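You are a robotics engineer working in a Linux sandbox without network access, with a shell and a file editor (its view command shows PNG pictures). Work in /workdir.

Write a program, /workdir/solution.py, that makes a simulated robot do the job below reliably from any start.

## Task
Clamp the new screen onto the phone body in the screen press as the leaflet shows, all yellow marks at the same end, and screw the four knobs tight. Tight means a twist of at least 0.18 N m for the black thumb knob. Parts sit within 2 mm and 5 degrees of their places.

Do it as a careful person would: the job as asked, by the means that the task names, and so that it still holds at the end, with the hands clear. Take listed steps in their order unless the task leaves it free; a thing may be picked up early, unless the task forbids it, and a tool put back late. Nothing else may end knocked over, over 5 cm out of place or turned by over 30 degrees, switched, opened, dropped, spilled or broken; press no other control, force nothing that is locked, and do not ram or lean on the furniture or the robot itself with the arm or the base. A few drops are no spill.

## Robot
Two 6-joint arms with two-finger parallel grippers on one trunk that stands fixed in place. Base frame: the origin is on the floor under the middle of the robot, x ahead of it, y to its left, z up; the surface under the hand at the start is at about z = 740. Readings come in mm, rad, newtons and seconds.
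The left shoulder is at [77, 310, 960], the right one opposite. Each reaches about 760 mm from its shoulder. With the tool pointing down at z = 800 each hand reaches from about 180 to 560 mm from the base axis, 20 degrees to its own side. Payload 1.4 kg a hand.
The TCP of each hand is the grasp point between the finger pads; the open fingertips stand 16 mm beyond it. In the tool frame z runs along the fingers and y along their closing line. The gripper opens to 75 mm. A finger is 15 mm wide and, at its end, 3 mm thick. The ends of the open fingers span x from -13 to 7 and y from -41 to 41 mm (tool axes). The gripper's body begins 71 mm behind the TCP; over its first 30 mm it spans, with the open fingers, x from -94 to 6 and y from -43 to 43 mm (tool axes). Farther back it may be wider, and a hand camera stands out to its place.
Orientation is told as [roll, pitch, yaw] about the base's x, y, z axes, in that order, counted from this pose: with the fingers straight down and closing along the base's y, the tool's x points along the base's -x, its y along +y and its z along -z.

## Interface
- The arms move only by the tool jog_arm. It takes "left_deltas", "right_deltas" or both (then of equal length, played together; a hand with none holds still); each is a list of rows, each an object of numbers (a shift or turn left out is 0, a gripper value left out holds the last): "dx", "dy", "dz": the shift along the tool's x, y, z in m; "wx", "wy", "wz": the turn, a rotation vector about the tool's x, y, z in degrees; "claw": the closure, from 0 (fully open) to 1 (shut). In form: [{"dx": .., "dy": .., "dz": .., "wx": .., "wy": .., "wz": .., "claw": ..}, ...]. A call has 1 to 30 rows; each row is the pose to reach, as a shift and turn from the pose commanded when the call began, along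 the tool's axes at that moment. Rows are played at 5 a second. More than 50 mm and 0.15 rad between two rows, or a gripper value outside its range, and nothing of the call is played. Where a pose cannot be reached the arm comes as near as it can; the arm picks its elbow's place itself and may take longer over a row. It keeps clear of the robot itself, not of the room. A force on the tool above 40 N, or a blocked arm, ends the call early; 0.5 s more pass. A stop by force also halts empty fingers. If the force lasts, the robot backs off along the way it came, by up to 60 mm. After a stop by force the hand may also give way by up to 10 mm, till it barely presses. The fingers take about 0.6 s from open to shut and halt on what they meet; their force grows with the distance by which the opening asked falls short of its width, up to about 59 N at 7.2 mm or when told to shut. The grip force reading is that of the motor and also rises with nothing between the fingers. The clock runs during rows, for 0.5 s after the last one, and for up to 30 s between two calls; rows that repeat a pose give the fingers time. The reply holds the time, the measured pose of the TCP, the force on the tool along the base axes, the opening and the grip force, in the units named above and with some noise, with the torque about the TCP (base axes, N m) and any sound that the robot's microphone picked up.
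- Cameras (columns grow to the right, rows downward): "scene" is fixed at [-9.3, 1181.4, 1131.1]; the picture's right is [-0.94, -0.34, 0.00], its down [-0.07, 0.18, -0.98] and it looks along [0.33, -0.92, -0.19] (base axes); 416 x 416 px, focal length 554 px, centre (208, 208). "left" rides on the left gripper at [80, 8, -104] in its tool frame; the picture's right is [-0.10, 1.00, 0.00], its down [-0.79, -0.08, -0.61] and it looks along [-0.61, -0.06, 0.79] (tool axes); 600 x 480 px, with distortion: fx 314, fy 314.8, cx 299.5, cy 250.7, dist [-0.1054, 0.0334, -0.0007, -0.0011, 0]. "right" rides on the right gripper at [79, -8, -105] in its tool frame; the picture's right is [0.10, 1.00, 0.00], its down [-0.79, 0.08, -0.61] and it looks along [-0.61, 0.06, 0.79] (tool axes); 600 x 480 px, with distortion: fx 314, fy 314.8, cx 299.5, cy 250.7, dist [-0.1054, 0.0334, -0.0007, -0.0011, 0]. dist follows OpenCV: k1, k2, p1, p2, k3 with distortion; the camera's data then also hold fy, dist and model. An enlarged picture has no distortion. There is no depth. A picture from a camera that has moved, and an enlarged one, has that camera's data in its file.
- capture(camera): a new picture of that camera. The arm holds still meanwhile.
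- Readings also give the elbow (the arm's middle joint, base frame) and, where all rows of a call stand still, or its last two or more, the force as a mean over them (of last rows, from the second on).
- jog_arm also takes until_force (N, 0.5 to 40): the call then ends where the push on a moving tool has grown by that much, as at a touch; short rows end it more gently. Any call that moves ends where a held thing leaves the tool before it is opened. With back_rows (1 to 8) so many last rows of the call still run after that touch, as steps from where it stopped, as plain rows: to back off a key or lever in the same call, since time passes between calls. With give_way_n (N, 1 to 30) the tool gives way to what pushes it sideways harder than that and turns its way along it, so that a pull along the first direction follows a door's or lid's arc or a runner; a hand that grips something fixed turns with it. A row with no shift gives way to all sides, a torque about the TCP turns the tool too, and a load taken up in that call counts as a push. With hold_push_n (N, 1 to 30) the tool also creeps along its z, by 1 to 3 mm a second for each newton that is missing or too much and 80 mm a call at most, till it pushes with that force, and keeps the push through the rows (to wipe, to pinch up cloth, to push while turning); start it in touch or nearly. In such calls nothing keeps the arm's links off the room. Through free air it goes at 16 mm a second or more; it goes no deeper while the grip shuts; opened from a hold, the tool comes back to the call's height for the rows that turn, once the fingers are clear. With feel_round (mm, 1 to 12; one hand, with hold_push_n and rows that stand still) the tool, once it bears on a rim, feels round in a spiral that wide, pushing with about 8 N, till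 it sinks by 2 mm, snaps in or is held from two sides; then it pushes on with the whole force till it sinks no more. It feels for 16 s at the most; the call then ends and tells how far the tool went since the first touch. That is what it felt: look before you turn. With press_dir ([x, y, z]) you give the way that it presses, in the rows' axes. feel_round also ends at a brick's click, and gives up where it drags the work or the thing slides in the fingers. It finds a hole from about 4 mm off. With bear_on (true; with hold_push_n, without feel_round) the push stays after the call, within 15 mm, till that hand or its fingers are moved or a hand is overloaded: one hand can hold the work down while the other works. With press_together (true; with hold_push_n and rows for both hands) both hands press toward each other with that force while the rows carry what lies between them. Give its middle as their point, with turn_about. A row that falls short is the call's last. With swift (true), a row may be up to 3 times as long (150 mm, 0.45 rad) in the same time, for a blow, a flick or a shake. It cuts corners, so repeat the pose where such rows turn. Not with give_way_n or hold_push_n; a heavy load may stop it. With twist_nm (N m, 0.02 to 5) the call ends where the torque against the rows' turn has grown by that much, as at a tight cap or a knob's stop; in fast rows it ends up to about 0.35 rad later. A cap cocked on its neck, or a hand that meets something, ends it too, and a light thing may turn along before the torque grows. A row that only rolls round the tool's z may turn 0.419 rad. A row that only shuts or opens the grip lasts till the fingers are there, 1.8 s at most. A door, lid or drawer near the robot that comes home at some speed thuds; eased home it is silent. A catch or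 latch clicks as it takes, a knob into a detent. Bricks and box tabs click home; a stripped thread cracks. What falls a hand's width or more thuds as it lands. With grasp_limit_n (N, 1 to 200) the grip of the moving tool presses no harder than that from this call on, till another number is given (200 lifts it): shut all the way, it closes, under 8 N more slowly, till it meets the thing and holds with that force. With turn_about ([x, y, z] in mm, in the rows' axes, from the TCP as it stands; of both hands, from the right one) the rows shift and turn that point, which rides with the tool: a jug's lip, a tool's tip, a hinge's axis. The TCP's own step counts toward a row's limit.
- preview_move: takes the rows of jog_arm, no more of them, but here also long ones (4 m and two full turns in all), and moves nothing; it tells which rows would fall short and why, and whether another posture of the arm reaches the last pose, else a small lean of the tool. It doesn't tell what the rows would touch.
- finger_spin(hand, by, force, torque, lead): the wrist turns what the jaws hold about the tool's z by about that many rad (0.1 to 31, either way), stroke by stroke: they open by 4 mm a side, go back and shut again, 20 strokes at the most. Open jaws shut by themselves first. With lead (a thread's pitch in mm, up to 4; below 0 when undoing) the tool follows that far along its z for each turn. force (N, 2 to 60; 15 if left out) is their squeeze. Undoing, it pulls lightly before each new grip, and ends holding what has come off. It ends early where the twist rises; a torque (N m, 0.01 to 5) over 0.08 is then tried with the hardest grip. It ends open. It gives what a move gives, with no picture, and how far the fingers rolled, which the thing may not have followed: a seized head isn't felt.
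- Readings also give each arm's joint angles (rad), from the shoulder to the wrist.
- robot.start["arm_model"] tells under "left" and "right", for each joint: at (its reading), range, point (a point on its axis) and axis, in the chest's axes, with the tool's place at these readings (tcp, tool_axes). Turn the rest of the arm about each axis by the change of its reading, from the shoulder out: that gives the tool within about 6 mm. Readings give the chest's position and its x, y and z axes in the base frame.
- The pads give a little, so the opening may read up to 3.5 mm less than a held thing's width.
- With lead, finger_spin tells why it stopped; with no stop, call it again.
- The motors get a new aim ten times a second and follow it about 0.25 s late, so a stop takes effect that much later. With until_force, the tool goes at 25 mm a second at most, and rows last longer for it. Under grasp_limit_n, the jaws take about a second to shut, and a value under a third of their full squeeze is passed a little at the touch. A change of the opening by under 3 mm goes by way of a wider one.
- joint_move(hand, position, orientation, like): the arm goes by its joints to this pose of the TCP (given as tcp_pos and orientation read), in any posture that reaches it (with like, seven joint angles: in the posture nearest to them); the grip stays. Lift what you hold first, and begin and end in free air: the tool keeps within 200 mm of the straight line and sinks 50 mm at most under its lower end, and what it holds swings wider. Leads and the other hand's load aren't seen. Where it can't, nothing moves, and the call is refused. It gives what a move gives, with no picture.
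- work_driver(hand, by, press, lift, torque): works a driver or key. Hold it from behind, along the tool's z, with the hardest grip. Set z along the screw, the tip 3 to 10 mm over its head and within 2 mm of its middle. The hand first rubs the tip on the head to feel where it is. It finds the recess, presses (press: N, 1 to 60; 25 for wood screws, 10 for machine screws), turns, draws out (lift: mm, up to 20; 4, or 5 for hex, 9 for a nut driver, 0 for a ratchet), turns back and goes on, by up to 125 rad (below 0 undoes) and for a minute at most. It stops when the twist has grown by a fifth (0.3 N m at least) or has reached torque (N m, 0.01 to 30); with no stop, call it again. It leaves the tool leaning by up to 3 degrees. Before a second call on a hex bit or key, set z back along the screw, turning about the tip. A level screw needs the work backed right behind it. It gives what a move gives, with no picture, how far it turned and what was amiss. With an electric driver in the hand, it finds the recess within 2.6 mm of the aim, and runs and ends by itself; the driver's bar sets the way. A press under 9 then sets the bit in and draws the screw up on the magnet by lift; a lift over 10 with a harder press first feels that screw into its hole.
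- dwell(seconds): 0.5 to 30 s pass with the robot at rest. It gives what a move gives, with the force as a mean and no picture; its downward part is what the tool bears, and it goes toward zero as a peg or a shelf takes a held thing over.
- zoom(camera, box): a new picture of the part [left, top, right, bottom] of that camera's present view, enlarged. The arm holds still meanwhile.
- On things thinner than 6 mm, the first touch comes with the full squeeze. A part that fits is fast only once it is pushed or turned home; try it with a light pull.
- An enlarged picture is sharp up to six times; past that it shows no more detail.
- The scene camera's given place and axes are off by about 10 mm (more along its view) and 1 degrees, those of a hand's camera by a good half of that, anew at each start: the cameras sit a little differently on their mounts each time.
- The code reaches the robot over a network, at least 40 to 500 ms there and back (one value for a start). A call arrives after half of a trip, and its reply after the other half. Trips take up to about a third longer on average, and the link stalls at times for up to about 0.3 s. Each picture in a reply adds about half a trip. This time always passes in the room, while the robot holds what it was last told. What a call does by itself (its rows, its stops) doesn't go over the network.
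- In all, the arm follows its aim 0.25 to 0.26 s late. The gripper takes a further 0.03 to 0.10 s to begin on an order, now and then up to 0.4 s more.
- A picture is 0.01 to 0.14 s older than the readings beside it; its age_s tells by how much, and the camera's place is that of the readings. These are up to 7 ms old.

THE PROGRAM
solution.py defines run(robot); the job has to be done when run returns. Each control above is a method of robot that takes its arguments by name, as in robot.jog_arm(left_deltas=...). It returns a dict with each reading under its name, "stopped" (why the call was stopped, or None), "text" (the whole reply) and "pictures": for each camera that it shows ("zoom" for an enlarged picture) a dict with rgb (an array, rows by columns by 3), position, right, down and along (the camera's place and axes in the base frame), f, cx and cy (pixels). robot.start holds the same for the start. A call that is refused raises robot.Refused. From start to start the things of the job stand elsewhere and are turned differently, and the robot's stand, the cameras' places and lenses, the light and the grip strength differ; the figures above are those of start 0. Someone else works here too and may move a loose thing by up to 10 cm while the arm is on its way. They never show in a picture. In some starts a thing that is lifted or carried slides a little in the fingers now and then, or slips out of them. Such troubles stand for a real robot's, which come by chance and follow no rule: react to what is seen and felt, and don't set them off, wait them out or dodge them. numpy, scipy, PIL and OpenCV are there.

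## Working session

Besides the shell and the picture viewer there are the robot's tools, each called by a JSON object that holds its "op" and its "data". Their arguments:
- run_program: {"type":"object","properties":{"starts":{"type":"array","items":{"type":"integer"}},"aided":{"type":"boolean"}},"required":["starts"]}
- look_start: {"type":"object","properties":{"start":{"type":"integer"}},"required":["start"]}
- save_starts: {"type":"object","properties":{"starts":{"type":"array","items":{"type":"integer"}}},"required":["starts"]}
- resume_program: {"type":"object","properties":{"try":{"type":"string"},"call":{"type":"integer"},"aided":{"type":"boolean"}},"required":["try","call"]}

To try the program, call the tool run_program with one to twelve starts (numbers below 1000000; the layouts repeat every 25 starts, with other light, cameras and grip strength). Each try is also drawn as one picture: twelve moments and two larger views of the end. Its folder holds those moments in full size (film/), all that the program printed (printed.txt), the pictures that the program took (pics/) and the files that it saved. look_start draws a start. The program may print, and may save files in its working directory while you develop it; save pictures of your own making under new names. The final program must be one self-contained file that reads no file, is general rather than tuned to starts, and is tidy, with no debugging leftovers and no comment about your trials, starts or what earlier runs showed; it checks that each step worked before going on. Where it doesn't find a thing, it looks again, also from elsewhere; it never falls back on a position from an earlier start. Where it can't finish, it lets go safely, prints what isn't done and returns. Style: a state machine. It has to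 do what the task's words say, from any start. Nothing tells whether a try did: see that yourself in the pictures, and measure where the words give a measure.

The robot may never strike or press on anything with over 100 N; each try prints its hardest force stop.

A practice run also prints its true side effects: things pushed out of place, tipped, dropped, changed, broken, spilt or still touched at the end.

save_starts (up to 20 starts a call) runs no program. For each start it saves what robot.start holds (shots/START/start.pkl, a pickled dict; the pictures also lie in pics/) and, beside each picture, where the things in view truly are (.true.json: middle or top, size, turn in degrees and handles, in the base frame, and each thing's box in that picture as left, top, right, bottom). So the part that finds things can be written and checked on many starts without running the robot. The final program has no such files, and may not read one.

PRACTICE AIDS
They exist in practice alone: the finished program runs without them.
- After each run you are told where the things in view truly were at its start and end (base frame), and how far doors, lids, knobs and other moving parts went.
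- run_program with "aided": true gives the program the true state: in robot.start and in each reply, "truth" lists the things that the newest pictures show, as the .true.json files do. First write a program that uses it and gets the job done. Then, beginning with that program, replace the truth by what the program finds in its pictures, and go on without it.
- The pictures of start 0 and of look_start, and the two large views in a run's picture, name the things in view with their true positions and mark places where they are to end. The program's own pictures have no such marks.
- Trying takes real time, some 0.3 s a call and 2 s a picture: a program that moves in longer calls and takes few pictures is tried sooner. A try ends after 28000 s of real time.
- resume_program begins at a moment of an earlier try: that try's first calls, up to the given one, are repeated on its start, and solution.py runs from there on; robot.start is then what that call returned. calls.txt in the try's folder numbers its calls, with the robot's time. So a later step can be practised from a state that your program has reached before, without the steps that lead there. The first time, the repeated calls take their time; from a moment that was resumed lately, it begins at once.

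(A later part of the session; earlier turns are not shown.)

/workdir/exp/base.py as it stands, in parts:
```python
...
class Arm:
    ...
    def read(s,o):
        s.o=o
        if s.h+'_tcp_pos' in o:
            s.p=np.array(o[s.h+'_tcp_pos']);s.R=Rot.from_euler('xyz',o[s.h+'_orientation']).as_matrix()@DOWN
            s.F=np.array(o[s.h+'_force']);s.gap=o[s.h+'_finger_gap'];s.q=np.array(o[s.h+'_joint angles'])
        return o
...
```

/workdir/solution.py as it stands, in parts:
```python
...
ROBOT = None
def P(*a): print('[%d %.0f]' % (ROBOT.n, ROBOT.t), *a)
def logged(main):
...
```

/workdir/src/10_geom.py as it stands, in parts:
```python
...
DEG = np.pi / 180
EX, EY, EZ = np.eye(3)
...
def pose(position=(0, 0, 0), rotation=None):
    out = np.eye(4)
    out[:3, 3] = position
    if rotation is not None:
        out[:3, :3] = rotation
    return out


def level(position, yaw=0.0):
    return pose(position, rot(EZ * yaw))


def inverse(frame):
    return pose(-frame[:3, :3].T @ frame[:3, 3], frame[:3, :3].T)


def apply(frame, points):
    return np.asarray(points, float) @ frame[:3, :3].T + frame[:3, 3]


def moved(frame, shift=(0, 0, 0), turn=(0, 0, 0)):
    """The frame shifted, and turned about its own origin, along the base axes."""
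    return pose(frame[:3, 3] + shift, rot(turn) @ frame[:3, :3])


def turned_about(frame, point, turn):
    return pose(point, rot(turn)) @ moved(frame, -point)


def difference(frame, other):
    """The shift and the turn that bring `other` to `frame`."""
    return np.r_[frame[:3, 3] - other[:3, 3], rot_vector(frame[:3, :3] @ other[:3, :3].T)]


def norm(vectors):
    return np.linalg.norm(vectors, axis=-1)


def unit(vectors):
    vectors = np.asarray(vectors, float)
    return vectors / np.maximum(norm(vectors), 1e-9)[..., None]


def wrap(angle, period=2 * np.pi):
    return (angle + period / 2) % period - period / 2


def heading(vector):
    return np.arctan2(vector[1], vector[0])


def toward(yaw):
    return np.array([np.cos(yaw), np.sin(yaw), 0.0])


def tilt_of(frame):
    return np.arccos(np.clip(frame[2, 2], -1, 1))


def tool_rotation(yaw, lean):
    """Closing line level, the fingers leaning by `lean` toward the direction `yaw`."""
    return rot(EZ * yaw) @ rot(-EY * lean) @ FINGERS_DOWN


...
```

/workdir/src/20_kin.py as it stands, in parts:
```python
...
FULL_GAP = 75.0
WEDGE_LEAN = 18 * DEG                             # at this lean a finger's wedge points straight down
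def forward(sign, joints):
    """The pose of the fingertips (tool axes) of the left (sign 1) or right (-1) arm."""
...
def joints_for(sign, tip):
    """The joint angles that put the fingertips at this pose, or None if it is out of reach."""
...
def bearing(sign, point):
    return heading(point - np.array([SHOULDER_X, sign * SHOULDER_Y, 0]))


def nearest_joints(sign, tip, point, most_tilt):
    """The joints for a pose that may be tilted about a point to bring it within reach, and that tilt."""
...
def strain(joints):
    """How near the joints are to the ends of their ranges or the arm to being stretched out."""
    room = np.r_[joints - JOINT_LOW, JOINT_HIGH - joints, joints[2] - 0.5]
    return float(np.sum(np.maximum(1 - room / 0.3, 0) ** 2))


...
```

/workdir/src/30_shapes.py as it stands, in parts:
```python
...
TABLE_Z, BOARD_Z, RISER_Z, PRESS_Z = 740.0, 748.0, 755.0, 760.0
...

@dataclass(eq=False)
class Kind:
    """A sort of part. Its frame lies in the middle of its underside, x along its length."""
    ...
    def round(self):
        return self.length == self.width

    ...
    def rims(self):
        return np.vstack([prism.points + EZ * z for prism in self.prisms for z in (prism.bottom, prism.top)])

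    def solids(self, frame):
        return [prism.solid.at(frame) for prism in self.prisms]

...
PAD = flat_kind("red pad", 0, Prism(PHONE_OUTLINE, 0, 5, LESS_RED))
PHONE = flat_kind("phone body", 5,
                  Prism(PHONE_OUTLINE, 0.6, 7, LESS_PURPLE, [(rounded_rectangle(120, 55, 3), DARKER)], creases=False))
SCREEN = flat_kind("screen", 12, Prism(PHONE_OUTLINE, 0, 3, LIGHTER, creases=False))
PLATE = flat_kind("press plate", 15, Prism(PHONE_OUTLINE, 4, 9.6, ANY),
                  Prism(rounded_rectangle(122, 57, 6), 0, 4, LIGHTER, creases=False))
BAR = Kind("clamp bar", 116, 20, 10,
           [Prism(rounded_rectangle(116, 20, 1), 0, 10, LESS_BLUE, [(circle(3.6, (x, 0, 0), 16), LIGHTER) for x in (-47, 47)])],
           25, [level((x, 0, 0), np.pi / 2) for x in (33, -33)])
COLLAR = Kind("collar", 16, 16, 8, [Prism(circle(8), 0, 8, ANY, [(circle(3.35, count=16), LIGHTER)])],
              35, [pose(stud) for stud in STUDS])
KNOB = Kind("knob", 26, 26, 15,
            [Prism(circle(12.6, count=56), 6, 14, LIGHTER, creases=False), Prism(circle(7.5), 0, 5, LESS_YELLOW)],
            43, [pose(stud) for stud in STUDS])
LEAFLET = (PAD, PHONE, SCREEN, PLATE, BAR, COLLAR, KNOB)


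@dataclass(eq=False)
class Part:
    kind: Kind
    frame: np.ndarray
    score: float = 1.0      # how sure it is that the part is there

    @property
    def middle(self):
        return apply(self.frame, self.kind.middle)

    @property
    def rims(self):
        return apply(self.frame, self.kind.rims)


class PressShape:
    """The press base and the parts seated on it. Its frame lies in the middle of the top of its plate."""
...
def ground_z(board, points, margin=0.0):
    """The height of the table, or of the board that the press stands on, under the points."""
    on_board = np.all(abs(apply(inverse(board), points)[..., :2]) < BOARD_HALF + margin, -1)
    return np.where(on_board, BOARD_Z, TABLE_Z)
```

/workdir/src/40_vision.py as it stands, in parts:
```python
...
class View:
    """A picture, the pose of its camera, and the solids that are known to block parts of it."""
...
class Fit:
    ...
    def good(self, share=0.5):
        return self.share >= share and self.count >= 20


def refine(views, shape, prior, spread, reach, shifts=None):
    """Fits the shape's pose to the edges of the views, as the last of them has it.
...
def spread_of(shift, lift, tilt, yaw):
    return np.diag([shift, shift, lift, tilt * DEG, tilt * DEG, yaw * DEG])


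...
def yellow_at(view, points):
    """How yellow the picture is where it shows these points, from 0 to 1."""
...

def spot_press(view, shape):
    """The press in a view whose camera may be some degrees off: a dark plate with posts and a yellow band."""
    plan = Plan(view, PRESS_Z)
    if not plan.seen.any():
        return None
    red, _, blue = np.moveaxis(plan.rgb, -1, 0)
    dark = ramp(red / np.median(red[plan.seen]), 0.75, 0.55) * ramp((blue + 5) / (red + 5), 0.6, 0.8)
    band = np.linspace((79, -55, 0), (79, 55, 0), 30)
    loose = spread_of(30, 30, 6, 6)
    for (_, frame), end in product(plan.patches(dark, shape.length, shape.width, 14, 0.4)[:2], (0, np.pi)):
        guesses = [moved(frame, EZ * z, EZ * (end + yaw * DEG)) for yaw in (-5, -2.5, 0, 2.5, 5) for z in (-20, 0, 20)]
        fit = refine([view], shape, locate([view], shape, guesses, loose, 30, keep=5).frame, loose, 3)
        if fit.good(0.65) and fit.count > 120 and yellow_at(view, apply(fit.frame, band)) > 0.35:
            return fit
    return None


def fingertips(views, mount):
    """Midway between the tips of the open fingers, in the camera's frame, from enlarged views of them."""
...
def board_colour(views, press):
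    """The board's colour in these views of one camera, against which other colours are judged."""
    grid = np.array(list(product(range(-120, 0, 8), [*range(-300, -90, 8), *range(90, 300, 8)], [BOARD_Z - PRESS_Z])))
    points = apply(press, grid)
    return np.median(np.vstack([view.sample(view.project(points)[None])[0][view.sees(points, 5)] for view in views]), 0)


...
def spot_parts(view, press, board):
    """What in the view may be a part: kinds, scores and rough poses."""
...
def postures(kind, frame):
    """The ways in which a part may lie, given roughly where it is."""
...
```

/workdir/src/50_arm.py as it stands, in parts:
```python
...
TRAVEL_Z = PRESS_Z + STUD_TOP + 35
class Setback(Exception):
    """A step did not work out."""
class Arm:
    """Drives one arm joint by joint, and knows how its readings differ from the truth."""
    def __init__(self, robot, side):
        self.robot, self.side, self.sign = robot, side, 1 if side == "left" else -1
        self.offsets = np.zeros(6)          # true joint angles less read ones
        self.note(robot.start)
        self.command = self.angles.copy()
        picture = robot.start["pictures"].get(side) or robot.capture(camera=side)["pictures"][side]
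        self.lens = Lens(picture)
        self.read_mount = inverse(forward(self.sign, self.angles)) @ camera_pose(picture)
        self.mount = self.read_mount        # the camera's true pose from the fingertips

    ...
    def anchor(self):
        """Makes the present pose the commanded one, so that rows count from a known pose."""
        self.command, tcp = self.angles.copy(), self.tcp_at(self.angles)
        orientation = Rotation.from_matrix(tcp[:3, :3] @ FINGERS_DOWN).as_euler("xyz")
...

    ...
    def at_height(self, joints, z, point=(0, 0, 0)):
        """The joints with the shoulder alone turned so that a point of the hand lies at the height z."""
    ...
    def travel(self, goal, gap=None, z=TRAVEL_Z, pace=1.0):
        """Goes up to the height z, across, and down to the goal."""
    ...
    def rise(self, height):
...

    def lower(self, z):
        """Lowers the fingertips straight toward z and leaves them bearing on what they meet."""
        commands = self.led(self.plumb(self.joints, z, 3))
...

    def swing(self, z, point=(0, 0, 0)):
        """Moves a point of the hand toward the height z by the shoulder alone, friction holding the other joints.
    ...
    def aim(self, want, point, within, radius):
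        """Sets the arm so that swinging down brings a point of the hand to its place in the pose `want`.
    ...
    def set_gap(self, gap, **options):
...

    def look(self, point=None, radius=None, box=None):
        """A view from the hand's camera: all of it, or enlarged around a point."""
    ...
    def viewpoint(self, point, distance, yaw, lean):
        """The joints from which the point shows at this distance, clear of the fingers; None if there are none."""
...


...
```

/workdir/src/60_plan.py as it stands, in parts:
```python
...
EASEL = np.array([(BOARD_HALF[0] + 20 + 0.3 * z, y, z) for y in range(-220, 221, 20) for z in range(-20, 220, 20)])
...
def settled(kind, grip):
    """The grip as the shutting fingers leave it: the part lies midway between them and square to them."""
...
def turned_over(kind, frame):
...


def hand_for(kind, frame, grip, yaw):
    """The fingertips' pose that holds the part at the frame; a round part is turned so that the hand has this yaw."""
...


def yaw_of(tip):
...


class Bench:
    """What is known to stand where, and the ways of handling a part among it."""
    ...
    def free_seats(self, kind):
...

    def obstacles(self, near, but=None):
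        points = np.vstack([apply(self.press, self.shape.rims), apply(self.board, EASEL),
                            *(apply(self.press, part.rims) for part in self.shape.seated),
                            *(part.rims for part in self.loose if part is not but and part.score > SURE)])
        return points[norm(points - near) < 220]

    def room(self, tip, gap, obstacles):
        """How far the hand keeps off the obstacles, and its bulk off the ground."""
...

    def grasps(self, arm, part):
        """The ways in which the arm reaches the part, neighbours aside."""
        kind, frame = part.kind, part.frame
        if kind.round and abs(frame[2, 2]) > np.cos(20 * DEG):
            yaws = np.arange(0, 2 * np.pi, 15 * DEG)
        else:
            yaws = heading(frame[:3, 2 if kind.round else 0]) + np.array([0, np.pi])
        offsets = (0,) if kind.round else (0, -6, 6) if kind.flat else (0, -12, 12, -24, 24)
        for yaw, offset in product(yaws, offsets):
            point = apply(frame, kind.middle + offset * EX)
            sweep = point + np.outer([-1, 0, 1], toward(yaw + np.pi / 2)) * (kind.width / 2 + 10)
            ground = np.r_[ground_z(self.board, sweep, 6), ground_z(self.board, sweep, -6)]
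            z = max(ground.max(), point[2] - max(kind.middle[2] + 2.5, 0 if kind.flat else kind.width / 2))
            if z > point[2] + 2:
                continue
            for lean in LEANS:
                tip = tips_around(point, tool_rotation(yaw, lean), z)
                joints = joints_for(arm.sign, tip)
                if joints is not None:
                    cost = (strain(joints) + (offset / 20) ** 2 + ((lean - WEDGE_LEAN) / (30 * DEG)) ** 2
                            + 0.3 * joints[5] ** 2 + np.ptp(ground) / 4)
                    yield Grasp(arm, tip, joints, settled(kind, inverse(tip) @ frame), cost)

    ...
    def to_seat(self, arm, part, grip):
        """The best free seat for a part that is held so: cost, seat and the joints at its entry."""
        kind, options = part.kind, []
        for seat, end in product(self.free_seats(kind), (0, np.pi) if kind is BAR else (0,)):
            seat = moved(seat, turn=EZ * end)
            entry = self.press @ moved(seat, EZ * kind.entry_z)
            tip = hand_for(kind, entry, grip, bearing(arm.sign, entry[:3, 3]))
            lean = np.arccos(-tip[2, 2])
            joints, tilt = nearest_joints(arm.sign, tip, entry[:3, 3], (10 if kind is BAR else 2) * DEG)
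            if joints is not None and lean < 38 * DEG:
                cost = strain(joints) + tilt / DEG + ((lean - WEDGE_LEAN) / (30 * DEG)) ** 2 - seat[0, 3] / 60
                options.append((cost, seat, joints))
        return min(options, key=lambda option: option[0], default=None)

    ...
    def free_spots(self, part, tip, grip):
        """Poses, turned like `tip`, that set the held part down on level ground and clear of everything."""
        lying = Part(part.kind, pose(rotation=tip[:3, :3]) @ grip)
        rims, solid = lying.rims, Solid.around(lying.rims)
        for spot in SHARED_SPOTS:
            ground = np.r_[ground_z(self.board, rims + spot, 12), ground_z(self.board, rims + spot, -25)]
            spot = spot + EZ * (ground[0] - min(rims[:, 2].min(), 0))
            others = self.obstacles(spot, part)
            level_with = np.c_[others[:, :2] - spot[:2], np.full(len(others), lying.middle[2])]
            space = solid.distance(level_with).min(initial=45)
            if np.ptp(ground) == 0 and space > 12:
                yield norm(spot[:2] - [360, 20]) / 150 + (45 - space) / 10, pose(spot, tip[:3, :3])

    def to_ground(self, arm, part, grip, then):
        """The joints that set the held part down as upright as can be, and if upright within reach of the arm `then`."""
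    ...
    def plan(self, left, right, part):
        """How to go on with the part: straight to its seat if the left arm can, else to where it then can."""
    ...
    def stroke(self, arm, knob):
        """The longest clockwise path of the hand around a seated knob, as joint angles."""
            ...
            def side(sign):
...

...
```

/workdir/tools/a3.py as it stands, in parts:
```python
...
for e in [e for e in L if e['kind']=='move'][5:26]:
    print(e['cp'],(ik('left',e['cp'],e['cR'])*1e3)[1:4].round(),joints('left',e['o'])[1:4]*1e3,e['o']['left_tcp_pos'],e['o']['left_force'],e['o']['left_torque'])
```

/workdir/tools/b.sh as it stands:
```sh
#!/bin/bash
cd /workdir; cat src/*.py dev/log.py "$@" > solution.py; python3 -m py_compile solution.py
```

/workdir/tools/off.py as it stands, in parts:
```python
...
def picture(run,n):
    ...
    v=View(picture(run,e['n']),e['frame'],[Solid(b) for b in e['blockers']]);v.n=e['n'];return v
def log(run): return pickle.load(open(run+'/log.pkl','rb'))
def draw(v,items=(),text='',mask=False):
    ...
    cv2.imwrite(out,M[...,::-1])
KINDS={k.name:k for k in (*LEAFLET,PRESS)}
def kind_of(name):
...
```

```bash
cd /workdir && python3 - <<'E'
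s=open('src/30_shapes.py').read()
s=s.replace('''LEAFLET = (PAD, PHONE, SCREEN, PLATE, BAR, COLLAR, KNOB)
''','''LEAFLET = (PAD, PHONE, SCREEN, PLATE, BAR, COLLAR, KNOB)
MARKED = (PHONE, SCREEN)        # their x points to the yellow mark
''')
s=s.replace('''@dataclass(eq=False)
class Part:''','''SURE = 0.83                     # a part that is spotted with a higher score is taken to be there


@dataclass(eq=False)
class Part:''').replace("yellow mark\n\n\nSURE","yellow mark\nSURE")
s=s.replace("    score: float = 1.0      # how sure it is that the part is there","    score: float = 1.0")
open('src/30_shapes.py','w').write(s)
s=open('src/60_plan.py').read()
s=s.replace("(0, np.pi) if kind is BAR else (0,)","(0,) if kind.round or kind in MARKED else (0, np.pi)")
open('src/60_plan.py','w').write(s)
s=open('src/40_vision.py').read()
s=s.replace('''def spot_press(''','''def marked_end_first(views, kind, frame):
    """The pose of a phone body or screen with its x to the yellow mark; None if no mark shows."""
    end = np.array(list(product(np.arange(42, 61.5, 0.5), range(-12, 13, 2), [kind.height])))
    frames = [frame, frame @ level((0, 0, 0), np.pi)]
    yellow = [np.mean([yellow_at(view, apply(frame, end)) for view in views]) for frame in frames]
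    return frames[np.argmax(yellow)] if max(yellow) > 0.01 + 2 * min(yellow) else None


def spot_press(''')
open('src/40_vision.py','w').write(s)
E
cat > src/70_job.py <<'E'
# ---------------------------------------------------------------- the job

class State(Enum):
    CALIBRATE = auto()
    SURVEY = auto()
    CHOOSE = auto()
    MEASURE = auto()
    PICK = auto()
    SET_DOWN = auto()
    INSERT = auto()
    SCREW = auto()
    VERIFY = auto()
    RECOVER = auto()
    LEAVE = auto()
    END = auto()


PRESS_LOOKOUTS = [(520, 100), (520, -50), (450, 220), (400, 50), (580, 160), (450, -180)]
SURVEY_POINTS = [(610, 110), (470, 100), (320, 110), (320, 330), (470, 330), (610, 330)]
FINGERTIP_BOX = [155, 120, 445, 300]
CARRY_GRIP, SPIN_GRIP = 200, 20
MOST_SETBACKS, MOST_SURVEYS = 40, 4


class Job:
    """Each state has a method of its name, which gives the next state or raises a Setback."""

    def __init__(self, robot):
        self.robot, self.bench = robot, Bench()
        self.left, self.right = self.arms = Arm(robot, "left"), Arm(robot, "right")
        self.arm = None             # the arm that is at work; the other one is parked
        self.part = self.grasp = None
        self.holding = False
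        self.board_colours = {}
        self.setbacks = self.surveys = 0

    # ------------------------------------------------------------ states

    def calibrate(self):
        """Finds the press, and from many views of it how each arm's readings are off."""
        bench, tips, sightings = self.bench, {}, []
        for arm in self.arms:
            arm.anchor()
            self.park(arm)
        for arm in self.arms:
            self.use(arm)
            tips[arm] = self.find_fingertips()
            arm.mount = moved(arm.read_mount, -apply(arm.read_mount, tips[arm]))
            view, fit = self.find_press()
            prior = level(np.r_[fit.frame[:2, 3], PRESS_Z], heading(fit.frame[:3, 0]))
            for joints in [None, *self.varied_viewpoints(prior[:3, 3])]:
                if joints is not None:
                    arm.travel(joints, z=TRAVEL_Z + 15)
                    view = arm.look(bench.press[:3, 3], 115)
                    guesses = [moved(bench.press, EZ * z, EZ * yaw * DEG) for z in (-10, 0, 10) for yaw in (-3, 0, 3)]
                    loose = spread_of(30, 30, 6, 6)
                    fit = refine([view], bench.shape, locate([view], bench.shape, guesses, loose, 35).frame, loose, 2)
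                if fit.good(0.7):
                    sightings.append((arm, arm.angles, inverse(view.frame) @ fit.frame))
                    bench.press = bench.board = calibrate(self.arms, sightings, tips, prior)
            if sum(sighting[0] is arm for sighting in sightings) < 5:
                raise Setback(f"the {arm.side} camera has too few good views of the press")
        self.sightings = sightings
        return State.SURVEY

    def survey(self):
        """Looks over the whole bench, each time from other places."""
        self.bench.loose = []
        nudge, yaw = 40 * toward(2.0 * self.surveys) * min(self.surveys, 1), 0.4 * np.sin(2.0 * self.surveys)
        self.surveys += 1
        for arm in (self.right, self.left):
            self.use(arm)
            views = [self.look_from_above(np.array([x, arm.sign * y, TABLE_Z]) + nudge, 340, yaw) for x, y in SURVEY_POINTS]
            views = [view for view in views if view is not None]
            self.board_colours[arm] = board_colour(views, self.bench.board)
            for view in views:
                self.note_parts(view)
        return State.CHOOSE

    def choose(self):
        kind = next((kind for kind in LEAFLET if self.bench.free_seats(kind)), None)
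        if kind is None:
            return State.LEAVE
        candidates = [part for part in self.bench.loose if part.kind is kind]
        if not candidates:
            return State.SURVEY if self.surveys < MOST_SURVEYS else State.LEAVE
        self.part = max(candidates, key=lambda part: part.score)
        return State.MEASURE

    def measure(self):
        """Finds from two near views how the chosen part lies, and plans how to take it."""
        part, kind = self.part, self.part.kind
        arm = self.use(self.left if part.middle[1] > -60 + (part.middle[0] - 400) / 3 else self.right)
        views = []
        for joints in self.stereo_viewpoints(part.middle, 225 + kind.length / 4):
            arm.travel(joints, FULL_GAP)
            views.append(arm.look(part.middle, kind.length / 2 + 28))
        fit = locate(views, kind, postures(kind, part.frame), spread_of(8, 6, 2 if kind.flat else 20, 8), 20, keep=6)
        frame = marked_end_first(views, kind, fit.frame) if kind in MARKED else fit.frame
        if not fit.good(0.6) or frame is None:
            self.bench.loose.remove(part)
            if part.score > SURE:
                self.look_around(part.middle)
            return State.CHOOSE
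        part.frame, part.score = stood_up(kind, frame), 2.0
        self.grasp = self.bench.plan(self.left, self.right, part)
        if self.grasp is None:
            self.bench.loose.remove(part)
            raise Setback(f"a {kind.name} cannot be reached")
        return State.PICK

    def pick(self):
        part, kind, grasp = self.part, self.part.kind, self.grasp
        arm = self.use(grasp.arm)
        top = part.rims[:, 2].max()
        on_ground = grasp.tip[2, 3] < ground_z(self.bench.board, grasp.tip[:3, 3], 20) + 2
        arm.travel(arm.at_height(grasp.joints, top + 14), grasp.gap)
        self.track_part(spread_of(6, 2.5, 1, 3), 14)
        for _ in range(3):
            arm.aim(grasp.tip, np.zeros(3), 1.0 if kind.round else 2.0, 25)
            arm.swing(grasp.tip[2, 3] - (7 if on_ground else 1))
            landed = arm.tip[2, 3] - grasp.tip[2, 3]
            if on_ground and abs(landed) < 4:
                part.frame, grasp.tip = moved(part.frame, EZ * landed), moved(grasp.tip, EZ * landed)
            self.track_part(spread_of(3, 0.5 if on_ground else 1.5, 1, 2), 6)
            miss = apply(inverse(level(arm.tip[:3, 3], yaw_of(arm.tip))), grasp.tip[:3, 3])
            if abs(miss[0]) < (1.5 if kind.round else 5) and abs(miss[1]) < 5 and miss[2] > -3:
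                break
            arm.swing(top + 8)
        else:
            raise Setback(f"the fingers do not get down beside the {kind.name}")
        grasp.grip = settled(kind, inverse(arm.tip) @ part.frame)
        self.holding = True
        arm.set_gap(0, grasp_limit_n=CARRY_GRIP)
        self.check_hold()
        arm.rise(40)
        self.check_hold()
        self.sight_grip(arm.look(apply(arm.tip @ grasp.grip, kind.middle), kind.length / 2 + 20))
        return State.SET_DOWN if grasp.seat is None else State.INSERT

    def set_down(self):
        arm, part, grip = self.arm, self.part, self.grasp.grip
        joints = self.bench.to_ground(arm, part, grip, self.left)
        if joints is None:
            raise Setback(f"there is no free place for the {part.kind.name}")
        z = forward(arm.sign, joints)[2, 3]
        arm.travel(arm.at_height(joints, z + 14), pace=0.6)
        self.check_hold()
        arm.aim(forward(arm.sign, joints), np.zeros(3), 5, 25)
        arm.swing(z - 7)
        part.frame = arm.tip @ grip
        self.let_go()
        return State.MEASURE

    def insert(self):
        """Sets the held part on its pins or studs, aiming anew from each picture until it slides down them."""
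        arm, kind, grasp, bench = self.arm, self.part.kind, self.grasp, self.bench
        arm.travel(arm.at_height(grasp.goal, forward(arm.sign, grasp.goal)[2, 3] + 16), pace=0.6)
        for attempt in range(8):
            self.check_hold()
            self.sight_work()
            point = grasp.grip[:3, 3]
            entry = bench.press @ moved(grasp.seat, EZ * kind.entry_z)
            want = hand_for(kind, entry, grasp.grip, yaw_of(forward(arm.sign, grasp.goal)))
            arm.aim(want, point, 0.9 if kind.flat else 0.4, 0 if kind.round else 47)
            if attempt == 0:
                continue
            arm.swing(entry[2, 3] - 5, point)
            self.sight_work()
            if kind is KNOB:
                return State.SCREW
            arm.lower(arm.tip[2, 3] - self.height_in_press() + kind.seat_z - 5)
            self.sight_work()
            if self.height_in_press() < kind.seat_z + 8:
                self.let_go()
                return State.VERIFY
            arm.rise(kind.entry_z + 12 - self.height_in_press())
        raise Setback(f"the {kind.name} does not go in")

    def screw(self):
        raise NotImplementedError

    def verify(self):
        arm, kind, bench = self.arm, self.part.kind, self.bench
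        seat = moved(self.grasp.seat, EZ * kind.seat_z)
        arm.travel(self.stereo_viewpoints(apply(bench.press, seat[:3, 3]), 220)[0], FULL_GAP)
        view = arm.look(apply(bench.press, EZ * 20), 100)
        self.sight_press(view)
        if kind.round:
            view = arm.look(apply(bench.press, seat[:3, 3]), 35)
        fit = locate([view], kind, [bench.press @ seat], spread_of(3, 0.3, 0.5, 2), 5)
        bench.loose.remove(self.part)
        bench.shape.seated.append(Part(kind, seat))
        return State.CHOOSE

    def recover(self):
        return State.END

    def leave(self):
        for arm in self.arms:
            self.park(arm)
        return State.END

    # ------------------------------------------------------------ handling

    @staticmethod
    def park(arm):
        arm.travel(joints_for(arm.sign, pose((290, arm.sign * 420, 940), tool_rotation(0, 0))), FULL_GAP)

    def use(self, arm):
        if self.arm not in (None, arm):
            self.park(self.arm)
        self.arm = arm
        return arm

    def check_hold(self):
        width = np.ptp(apply(self.grasp.grip, self.part.kind.rims)[:, 1])
        if not -5 < self.arm.gap - width < 2.5:
            raise Setback(f"the {self.part.kind.name} is not in the fingers")

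    def let_go(self):
        self.arm.set_gap(self.arm.gap + (10 if self.part.kind.flat else 16))
        self.holding = False
        self.arm.rise(45)

    def height_in_press(self):
        return (inverse(self.bench.press) @ self.arm.tip @ self.grasp.grip)[2, 3]

    # ------------------------------------------------------------ looking

    def look_from_above(self, point, distance, yaw):
        options = (self.arm.viewpoint(point, distance, yaw, lean * DEG) for lean in range(0, 50, 4))
        joints = next((joints for joints in options if joints is not None), None)
        if joints is None:
            return None
        self.arm.travel(joints, FULL_GAP)
        return self.arm.look()

    def varied_viewpoints(self, point):
        arm = self.arm
        options = [arm.viewpoint(point, distance, bearing(arm.sign, point) + yaw * DEG, lean * DEG)
                   for distance, yaw, lean in product((230, 270, 320), range(-80, 81, 20), range(-10, 41, 10))]
        options = [joints for joints in options if joints is not None and forward(arm.sign, joints)[2, 3] > TRAVEL_Z + 15]
        chosen = [arm.joints]
        for _ in range(min(8, len(options))):
            chosen.append(max(options, key=lambda joints: norm((joints - np.array(chosen)) * [2, 1, 1, 1, 1, 0.4]).min()))
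        return sorted(chosen[1:], key=lambda joints: joints[5])

    def stereo_viewpoints(self, point, distance):
        """The steepest view of a point, and one from about 30 degrees beside it."""
        arm, options = self.arm, []
        for yaw, lean, farther in product(range(-60, 61, 20), range(-15, 41, 5), (0, 40, 80)):
            joints = arm.viewpoint(point, distance + farther, bearing(arm.sign, point) + yaw * DEG, lean * DEG)
            if joints is not None and forward(arm.sign, joints)[2, 3] > TRAVEL_Z - 10:
                ray = unit(apply(forward(arm.sign, joints), arm.mount[:3, 3]) - point)
                options.append((np.arccos(ray[2]) + abs(yaw) / 600 + farther / 250 + 0.1 * strain(joints), ray, joints))
        if not options:
            raise Setback("there is no place to look from")
        _, first_ray, first = min(options, key=lambda option: option[0])
        second = min(options, key=lambda option: option[0] + 3 * abs(norm(option[1] - first_ray) - 30 * DEG))[2]
        return first, second

    def find_fingertips(self):
        arm, views = self.arm, []
        for x, y, lean in ((290, 420, 0), (270, 280, -10), (330, 200, -15), (330, 480, -15), (290, 350, 0)):
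            arm.travel(joints_for(arm.sign, pose((x, arm.sign * y, 940), tool_rotation(0, lean * DEG))), FULL_GAP)
            views.append(arm.look(box=FINGERTIP_BOX))
            middle = fingertips(views[-2:], arm.read_mount) if len(views) > 1 else None
            if middle is not None:
                return middle
        raise Setback(f"the {arm.side} camera does not show its fingertips")

    def find_press(self):
        known = [] if self.bench.press is None else [self.bench.press[:2, 3]]
        for (x, y), (distance, aside) in product(known + PRESS_LOOKOUTS, ((350, 0), (310, 0.4))):
            point = np.array([x, y, PRESS_Z])
            view = self.look_from_above(point, distance, bearing(self.arm.sign, point) + aside)
            fit = view and spot_press(view, self.bench.shape)
            if fit:
                return view, fit
        raise Setback("the press is nowhere to be seen")

    def note_parts(self, view):
        bench = self.bench
        for kind, score, frame in spot_parts(view, bench.board, self.board_colours[self.arm]):
            new = Part(kind, frame, score)
            if np.all(abs(apply(inverse(bench.press), new.middle)[:2]) < np.array([bench.shape.length, bench.shape.width]) / 2):
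                new.score /= 2
            twins = [part for part in bench.loose if part.kind is kind and norm(part.middle - new.middle) < 14 + kind.length / 10]
            if all(part.score < new.score for part in twins):
                bench.loose = [part for part in bench.loose if part not in twins] + [new]

    def look_around(self, point):
        for aside in (-0.4, 0.4):
            view = self.look_from_above(point, 330, bearing(self.arm.sign, point) + aside)
            if view is not None:
                self.note_parts(view)

    def track_part(self, spread, reach):
        """Finds the part between the open fingers, and moves the planned grasp along with it."""
        part, kind, grasp = self.part, self.part.kind, self.grasp
        fit = locate([self.arm.look(part.middle, kind.length / 2 + 22)], kind, [part.frame], spread, reach)
        if not fit.good():
            raise Setback(f"the {kind.name} is no longer where it was")
        change = difference(fit.frame, part.frame)
        grasp.tip = moved(turned_about(grasp.tip, part.frame[:3, 3], EZ * change[5]), change[:3])
        part.frame = fit.frame

    def sight_grip(self, view):
        tip, grasp = self.arm.tip, self.grasp
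        spread = block_diag(tip[:3, :3], tip[:3, :3]) @ np.diag([1, 0.4, 0.5, 0.5 * DEG, 1.5 * DEG, 0.7 * DEG])
        fit = locate([view], self.part.kind, [tip @ grasp.grip], spread, 4)
        if fit.good():
            grasp.grip = inverse(tip) @ fit.frame

    def sight_press(self, view):
        bench = self.bench
        fit = locate([view], bench.shape, [pose(bench.press[:3, 3], bench.board[:3, :3])], spread_of(3, 2, 0.4, 0.6), 7)
        if not fit.good():
            raise Setback("the press is no longer where it was")
        bench.press = fit.frame

    def sight_work(self):
        arm, kind = self.arm, self.part.kind
        centre = apply(arm.tip, self.grasp.grip[:3, 3])
        view = arm.look(centre - EZ * 15, 75 if kind.round else 200)
        self.sight_grip(arm.look(centre, 28) if kind.round else view)
        view.blockers += kind.solids(arm.tip @ self.grasp.grip)
        self.sight_press(view)


def run(robot):
    job, state = Job(robot), State.CALIBRATE
    while state is not State.END:
        try:
            state = getattr(job, state.name.lower())()
        except (Setback, robot.Refused) as setback:
            print(f"{state.name.lower()}: {setback}")
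            state = State.RECOVER
E
cat > dev/log.py <<'E'


# ======================= dev logging
import pickle as _pk, traceback as _tb, time as _time, sys as _sys, io as _io, base64 as _b64, zlib as _zl
np.set_printoptions(precision=1, suppress=True, linewidth=200)
LOG = []; OUT = []; RESUME = {}; QUIET = True
U6 = np.array([1, 1, 1, 1 / DEG, 1 / DEG, 1 / DEG])
class _Rec:
    def __init__(s, r): s._r = r; s.start = r.start; s.Refused = r.Refused; s.n = 0; s.t = 0; s.last = r.start
    def __getattr__(s, name):
        f = getattr(s._r, name)
        def call(**kw):
            try: o = f(**kw)
            finally: s.n += 1
            s.t = o.get('t', s.t); s.last = o
            for p in o.get('pictures', {}).values(): p['n'] = s.n
            LOG.append(dict(kind='call', name=name, n=s.n, kw={k: v for k, v in kw.items() if 'deltas' not in k}, o={k: v for k, v in o.items() if k != 'pictures'}))
            if o.get('stopped'): P('   STOP', o['stopped'])
            extra = [l for l in o.get('text', '').split('\n') if l and not l.startswith(('left_', 'right_', 't:', 'chest', 'left joints', 'right joints'))]
            if extra and name not in ('zoom', 'capture'): P('   TEXT', extra)
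            return o
        return call
_vi = View.__init__
def _view_init(s, picture, frame, blockers=()):
    _vi(s, picture, frame, blockers); s.n = picture.get('n')
View.__init__ = _view_init
def vinfo(v): return dict(n=v.n, frame=v.frame, blockers=[b.planes for b in v.blockers])
_look = Arm.look
def _look2(s, *a, **k):
    v = _look(s, *a, **k)
    LOG.append(dict(kind='look', tag=_sys._getframe(1).f_code.co_name, state=STATE, side=s.side, angles=s.angles.copy(), command=s.command.copy(), offsets=s.offsets, mount=s.mount, read_mount=s.read_mount, gap=s.gap, **vinfo(v)))
    return v
Arm.look = _look2
_send = Arm.send
def _send2(s, *a, **k):
    r = _send(s, *a, **k)
    f = _sys._getframe(1); f = f.f_back if f.f_code.co_name == 'play' else f
    LOG.append(dict(kind='sent', tag=f.f_code.co_name, state=STATE, n=ROBOT.n, side=s.side, angles=s.angles.copy(), command=s.command.copy(), tip=s.tip, force=s.force, torque=s.torque, gap=s.gap))
    if f.f_code.co_name in ('swing', 'lower', 'set_gap'): P('   ', f.f_code.co_name, 'tip', s.tip[:3, 3], 'lag', ((s.command - s.angles) * 1000).round(), 'F', s.force, 'gap', s.gap)
    return r
Arm.send = _send2
_locate = locate
def locate(views, shape, guesses, spread, reach, **k):
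    f = _locate(views, shape, guesses, spread, reach, **k)
    tag = _sys._getframe(1).f_code.co_name
    LOG.append(dict(kind='fit', tag=tag, state=STATE, n=ROBOT.n, views=[vinfo(v) for v in views], shape=getattr(shape, 'name', 'press'), seated=[(p.kind.name, p.frame) for p in getattr(shape, 'seated', [])], guesses=guesses, spread=spread, reach=reach, frame=f.frame, share=f.share, count=f.count))
    g = min(guesses, key=lambda g: norm(difference(f.frame, g) * U6))
    P('    fit', tag, getattr(shape, 'name', 'press'), '%.2f' % f.share, f.count, 'at', f.frame[:3, 3], 'tilt %.0f' % (tilt_of(f.frame) / DEG), 'd', difference(f.frame, g) * U6)
    return f
ROBOT = None; STATE = None; JOB = None
def P(*a): OUT.append(' '.join(map(str, ('[%d %.0f]' % (ROBOT.n, ROBOT.t), *a))))
def PP(*a): P(*a); print(OUT[-1])
def _named(): return dict({k.name: k for k in (PAD, PHONE, SCREEN, PLATE, BAR, COLLAR, KNOB)}, robot=ROBOT, **{c.__name__: c for c in (Job, Arm, Bench, Part, Grasp, Lens, PressShape, Fit)}, **{'S' + s.name: s for s in State})
def _freeze(o, memo):
    for k, v in _NAMED.items():
        if o is v: return ('@', k)
    if type(o).__name__ in _NAMED:
        if id(o) in memo: return ('#', id(o))
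        memo[id(o)] = 1
        return ('O', id(o), type(o).__name__, [(k, _freeze(v, memo)) for k, v in vars(o).items()])
    if isinstance(o, dict): return ('D', [(_freeze(k, memo), _freeze(v, memo)) for k, v in o.items()])
    if isinstance(o, (list, tuple, set)): return ('L', type(o), [_freeze(v, memo) for v in o])
    return ('V', o)
def _thaw(t, memo):
    if t[0] == '@': return _NAMED[t[1]]
    if t[0] == '#': return memo[t[1]]
    if t[0] == 'O':
        o = memo[t[1]] = Job(ROBOT) if t[2] == 'Job' and False else object.__new__(_NAMED[t[2]])
        for k, v in t[3]: setattr(o, k, _thaw(v, memo))
        return o
    if t[0] == 'D': return {_thaw(k, memo): _thaw(v, memo) for k, v in t[1]}
    if t[0] == 'L': return t[1](_thaw(v, memo) for v in t[2])
    return t[1]
def hook(job, state): return state
def resumed(job): pass
def run(robot):
    global ROBOT, STATE, JOB, _NAMED
    ROBOT = _Rec(robot); t0 = _time.time(); _NAMED = _named()
    try:
        if RESUME and robot.start.get('t', 1) > 0:
            key = min(RESUME, key=lambda k: abs(k[0] - robot.start['t']) + norm(np.subtract(k[1], robot.start['left_tcp_pos']))) if 't' in robot.start else list(RESUME)[0]
            ROBOT.n, name, frozen = _pk.loads(_zl.decompress(_b64.b64decode(RESUME[key])))
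            job, state = _thaw(frozen, {}), State[name]; resumed(job)
        else:
            job, state = Job(ROBOT), State.CALIBRATE
        JOB = job
        while True:
            state = hook(job, state)
            if state is State.END: break
            STATE = state.name
            LOG.append(dict(kind='state', n=ROBOT.n, t=ROBOT.t, name=state.name, job=_freeze(job, {})))
            P(state.name, job.part.kind.name if job.part else '', job.part.middle if job.part else '')
            if state is State.CHOOSE: P('  loose', ' '.join('%s:%.2f(%d,%d)' % (p.kind.name[:6], p.score, *p.middle[:2]) for p in job.bench.loose if p.score > .7))
            if state is State.PICK: P('  grasp', job.grasp.arm.side, 'yaw %.0f lean %.0f' % (yaw_of(job.grasp.tip) / DEG, np.arcsin(-job.grasp.tip[2, 0]) / DEG), 'gap', job.grasp.gap, 'cost %.1f' % job.grasp.cost, 'seat', None if job.grasp.seat is None else job.grasp.seat[:2, 3])
            try: state = getattr(job, state.name.lower())()
            except (Setback, robot.Refused) as e:
                PP('SETBACK', state.name, e); state = job.after_setback(state) if hasattr(job, 'after_setback') else State.RECOVER
    except Exception: PP(_tb.format_exc()[-900:])
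    _pk.dump(LOG, open('log.pkl', 'wb')); open('out.txt', 'w').write('\n'.join(OUT) + '\n')
    print('calls', ROBOT.n, 'sim', round(ROBOT.t), 'wall', round(_time.time() - t0), 'cpu', round(_time.process_time()))
E
cat > exp/e7.py <<'E'
_sw = Job.sight_work
def _sw2(s):
    _sw(s); f = inverse(s.bench.press) @ s.arm.tip @ s.grasp.grip
    P('   REL', f[:3, 3] - s.grasp.seat[:3, 3], 'axis', f[:2, 2] / DEG, 'yaw %.1f' % (wrap(heading(f[:3, 0]), np.pi / 2) / DEG), 'grip', s.grasp.grip[:3, 3])
Job.sight_work = _sw2
def hook(job, state):
    if state is State.SURVEY and job.surveys == 0:
        E = np.array([difference(forward(a.sign, q + a.offsets) @ a.mount @ s, job.bench.press) * U6 for a, q, s in job.sightings])
        P('resid', len(E), E.std(0).round(2).tolist(), job.bench.press[:3, 3])
    return State.END if state is State.SCREW else state
E
cat >> tools/off.py <<'E'
def shape_of(e):
    if e['shape']!='press': return KINDS[e['shape']]
    s=PressShape(); s.seated=[Part(KINDS[n],f) for n,f in e['seated']]; return s
def show_fits(run,ns,cols=3,bare=False):
    ims=[]
    for e in log(run):
        if e['kind']=='fit' and (ns(e) if callable(ns) else e['n'] in ns):
            ims+=[draw(view(run,v),[] if bare else [(shape_of(e),e['frame'])],'%d %s %.2f'%(v['n'],e['tag'],e['share'])) for v in e['views']]
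    return ims
E
sed -i 's/KINDS={k.name:k for k in (\*LEAFLET,PRESS)}/PRESS=PressShape();KINDS={k.name:k for k in LEAFLET};U6=np.array([1,1,1,1\/DEG,1\/DEG,1\/DEG])/; s/^def log(run)/@lru_cache(4)\ndef log(run)/' tools/off.py
cat > /tmp/p1.py <<'E'
exec(open('/workdir/tools/off.py').read())
class A(Arm):
    def __init__(s,side): s.side=side;s.sign=1 if side=='left' else -1
Lf,Rt=A('left'),A('right')
def things(s):
    T={}
    for f in glob.glob(f'shots/{s}/pics/*.true.json'):
        d=json.load(open(f))
        for t in (d['things'] if isinstance(d,dict) else d): T[tuple(t['centre'])]=t
    return list(T.values())
for s in map(int,sys.argv[1:]):
    b=Bench();T=things(s)
    c=[t for t in T if 'base' in t['name']][0]['centre'];b.press=b.board=pose((c[0],c[1],760))
    for t in T:
        k=kind_of(t['name'])
        if k: b.loose.append(Part(k,level((*t['centre'][:2],t['foot_top_z'][0]),(t['yaw']+(90 if k.flat else 0))*DEG)))
    out=[];t0=time.time()
    for k in LEAFLET:
        for p in [p for p in b.loose if p.kind is k]:
            o=k.name[:3]
            for it in range(3):
                g=b.plan(Lf,Rt,p)
                if g is None: o+=' NONE';break
                o+=' %s(y%d l%d c%.1f)'%(g.arm.side[0],yaw_of(g.tip)/DEG,round(np.arcsin(-g.tip[2,0])/DEG),g.cost)
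                if g.seat is not None:
                    b.loose.remove(p);b.shape.seated.append(Part(k,moved(g.seat,EZ*k.seat_z)))
                    if k is KNOB: o+=' s%d'%(5*len(b.stroke(Lf,b.shape.seated[-1]))-5)
                    break
                j=b.to_ground(g.arm,p,g.grip,Lf)
                if j is None: o+=' NOSPOT';break
                p.frame=forward(g.arm.sign,j)@g.grip;o+='>%d,%d'%tuple(p.frame[:2,3])
            out.append(o)
    print(s,'%.0fs'%(time.time()-t0),' | '.join(out))
E
python3 /tmp/p1.py 0 17 20
```

```text
0 19s red l(y0 l18 c0.0) | pho l(y0 l18 c0.0) | scr r(y0 l33 c0.3)>323,179 l(y0 l18 c0.1) | pre r(y0 l24 c0.1)>474,-60 l(y-100 l21 c0.7) | cla l(y-90 l36 c1.3) | cla l(y-54 l18 c0.6) | col l(y-45 l18 c-0.5) | col l(y-30 l24 c1.6) | col l(y-60 l30 c0.9) | col r(y74 l18 c0.4)>354,19 l(y-45 l18 c0.6) | kno l(y0 l18 c-0.4) s135 | kno l(y-60 l24 c-0.4) s115 | kno l(y-45 l21 c2.6) s135 | kno r(y0 l18 c0.0)>354,19 l(y-45 l18 c0.6) s135
17 29s red l(y0 l21 c0.0) | pho l(y0 l18 c0.0) | scr r(y0 l27 c0.1)>279,-20 l(y39 l18 c0.9) | pre r(y0 l21 c0.0)>279,0 l(y-20 l18 c0.1) | cla l(y-1 l18 c0.6) | cla l(y-11 l36 c2.0) | col l(y-45 l21 c-0.5) | col l(y-60 l30 c-0.2) | col r(y-15 l18 c0.0)>354,19 l(y-45 l18 c0.6) | col r(y45 l18 c0.2)>354,19 l(y-45 l18 c0.6) | kno l(y-45 l24 c-0.5) s135 | kno l(y-60 l30 c-0.2) s95 | kno r(y14 l18 c0.0)>354,19 l(y-45 l18 c0.6) s135 | kno r(y0 l18 c0.0)>354,19 l(y-45 l18 c0.6) s135
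20 11s red l(y0 l27 c0.2) | pho l(y0 l27 c0.3) | scr NONE | pre r(y0 l39 c0.5)>351,19 l(y0 l21 c0.2) | cla l(y67 l21 c1.1) | cla l(y-16 l36 c9.9) | col r(y59 l18 c0.2)>354,19 l(y-45 l24 c-0.4) | col l(y-45 l30 c1.8) | col r(y14 l18 c0.0)>354,19 l(y-45 l18 c0.6) | col l(y-30 l18 c0.6) | kno l(y-30 l24 c-0.4) s115 | kno l(y-30 l30 c-0.2) s85 | kno l(y-45 l24 c0.6) s135 | kno l(y-60 l18 c0.6) s135
```

```bash
cd /workdir && python3 - <<'E'
s=open('src/60_plan.py').read()
s=s.replace("offsets = (0,) if kind.round else (0, -6, 6) if kind.flat else (0, -12, 12, -24, 24)","offsets = (0,) if kind.round else (0, -5, 5, -20, 20, -35, 35, -48, 48) if kind.flat else (0, -12, 12, -24, 24)")
s=s.replace('''                    cost = (strain(joints) + (offset / 20) ** 2 + ((lean - WEDGE_LEAN) / (30 * DEG)) ** 2
                            + 0.3 * joints[5] ** 2 + np.ptp(ground) / 4)''','''                    cost = (strain(joints) + (offset / 25) ** 2 + abs(lean - WEDGE_LEAN) + 0.3 * joints[5] ** 2
                            + np.ptp(ground) / 4)''')
s=s.replace('''            lean = np.arccos(-tip[2, 2])
            joints, tilt = nearest_joints(arm.sign, tip, entry[:3, 3], (10 if kind is BAR else 2) * DEG)
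            if joints is not None and lean < 38 * DEG:
                cost = strain(joints) + tilt / DEG + ((lean - WEDGE_LEAN) / (30 * DEG)) ** 2 - seat[0, 3] / 60
                options.append((cost, seat, joints))
''','''            joints, tilt = nearest_joints(arm.sign, tip, entry[:3, 3], (10 if kind is BAR else 2) * DEG)
            home = moved(tip, EZ * (kind.seat_z - kind.entry_z))
            if joints is not None and self.room(home, kind.width + 6, self.press_rims(home[2, 3] + 8)) > 3:
                options.append((strain(joints) + tilt / DEG - seat[0, 3] / 60, seat, joints))
''')
s=s.replace('''    def obstacles(self, near, but=None):
        points = np.vstack([apply(self.press, self.shape.rims), apply(self.board, EASEL),
                            *(apply(self.press, part.rims) for part in self.shape.seated),
''','''    def press_rims(self, above=0.0):
        points = apply(self.press, np.vstack([self.shape.rims, *(part.rims for part in self.shape.seated)]))
        return points[points[:, 2] > above]

    def obstacles(self, near, but=None):
        points = np.vstack([self.press_rims(), apply(self.board, EASEL),
''')
s=s.replace("            if np.ptp(ground) == 0 and space > 12:","            short_of_risers = apply(inverse(self.board), rims + spot)[:, 0].max() < -15\n            if np.ptp(ground) == 0 and space > 12 and short_of_risers:")
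open('src/60_plan.py','w').write(s)
s=open('src/40_vision.py').read()
s=s.rstrip('\n')+'''


def stood_up(kind, frame):
    """The fitted pose with the top up, where either face may be the top, and level if it nearly is."""
    if frame[2, 2] < 0 and kind in (BAR, COLLAR):
        frame = turned_over(kind, frame)
    if tilt_of(frame) > (8 if kind.round else 2.5) * DEG:
        return frame
    return turned_about(frame, apply(frame, kind.middle), np.cross(frame[:3, 2], EZ))


'''
open('src/40_vision.py','w').write(s)
E
python3 /tmp/p1.py 0 17 20; python3 -c "
import pickle
for s in (0,1,3,4,6,8,12,13): d=pickle.load(open(f'/workdir/shots/{s}/start.pkl','rb'));print(s,d['left_tcp_pos'],d['t'])"
```

```text
0 20s red l(y0 l18 c0.0) | pho l(y0 l18 c0.0) | scr l(y0 l33 c2.5) | pre r(y0 l24 c0.1)>474,-60 l(y-100 l21 c0.8) | cla l(y-90 l-21 c0.8) | cla l(y-54 l18 c0.6) | col l(y-45 l18 c-0.5) | col l(y-30 l24 c1.6) | col l(y-60 l33 c0.8) | col r(y74 l18 c0.4)>354,19 l(y-45 l18 c0.6) | kno l(y0 l18 c-0.4) s135 | kno l(y-60 l24 c-0.4) s115 | kno l(y-45 l24 c2.7) s135 | kno r(y0 l18 c0.0)>354,19 l(y-45 l18 c0.6) s135
17 20s red l(y0 l21 c0.1) | pho l(y0 l18 c0.0) | scr r(y0 l27 c0.2)>279,-20 l(y39 l18 c0.9) | pre r(y0 l21 c0.1)>279,0 l(y-20 l18 c0.1) | cla l(y-1 l18 c0.6) | cla l(y-11 l39 c0.5) | col l(y-45 l21 c-0.5) | col l(y-60 l30 c-0.3) | col r(y-15 l18 c0.0)>354,19 l(y-45 l18 c0.6) | col r(y45 l18 c0.2)>354,19 l(y-45 l18 c0.6) | kno l(y-45 l24 c-0.4) s135 | kno l(y-60 l30 c-0.3) s95 | kno l(y-45 l39 c1.0) s135 | kno r(y0 l18 c0.0)>354,19 l(y-45 l18 c0.6) s135
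20 11s red l(y0 l27 c0.2) | pho l(y0 l30 c0.2) | scr l(y0 l39 c1.4)>358,19 l(y0 l18 c0.2) | pre r(y0 l39 c0.4)>351,19 l(y0 l18 c0.2) | cla l(y67 l21 c1.1) | cla l(y-16 l39 c9.4) | col r(y59 l18 c0.2)>354,19 l(y-45 l27 c-0.4) | col l(y-45 l33 c1.7) | col l(y-45 l39 c1.0) | col l(y-30 l18 c0.6) | kno l(y-30 l27 c-0.4) s115 | kno l(y-30 l30 c-0.3) s85 | kno l(y-45 l24 c0.7) s135 | kno l(y-60 l18 c0.6) s135
0 [269.4, 450.2, 961.4] 0.0
1 [340.4, 199.3, 965.5] 0.0
3 [259.5, 463.3, 963.7] 0.0
4 [278.5, 433.0, 962.2] 0.0
6 [311.5, 115.0, 966.3] 0.0
8 [310.4, 246.8, 965.0] 0.0
12 [268.1, 451.7, 1011.2] 0.0
13 [296.6, 153.1, 965.8] 0.0
```

```bash
cd /workdir && cat > exp/e7b.py <<'E'
_hook = hook
def hook(job, state):
    global LEAFLET
    x = round(ROBOT.start['left_tcp_pos'][0])
    if x in (259, 260): LEAFLET = (BAR, COLLAR, KNOB); BAR.seat_z = 0; COLLAR.seat_z = 10
    if x in (278, 279): LEAFLET = (COLLAR, KNOB); COLLAR.seat_z = 0
    if x in (310, 311, 312): LEAFLET = (KNOB,)
    if ROBOT.t > 650: return State.END
    return _hook(job, state)
E
tools/b.sh exp/e7.py exp/e7b.py
```

```text
(no output)
```

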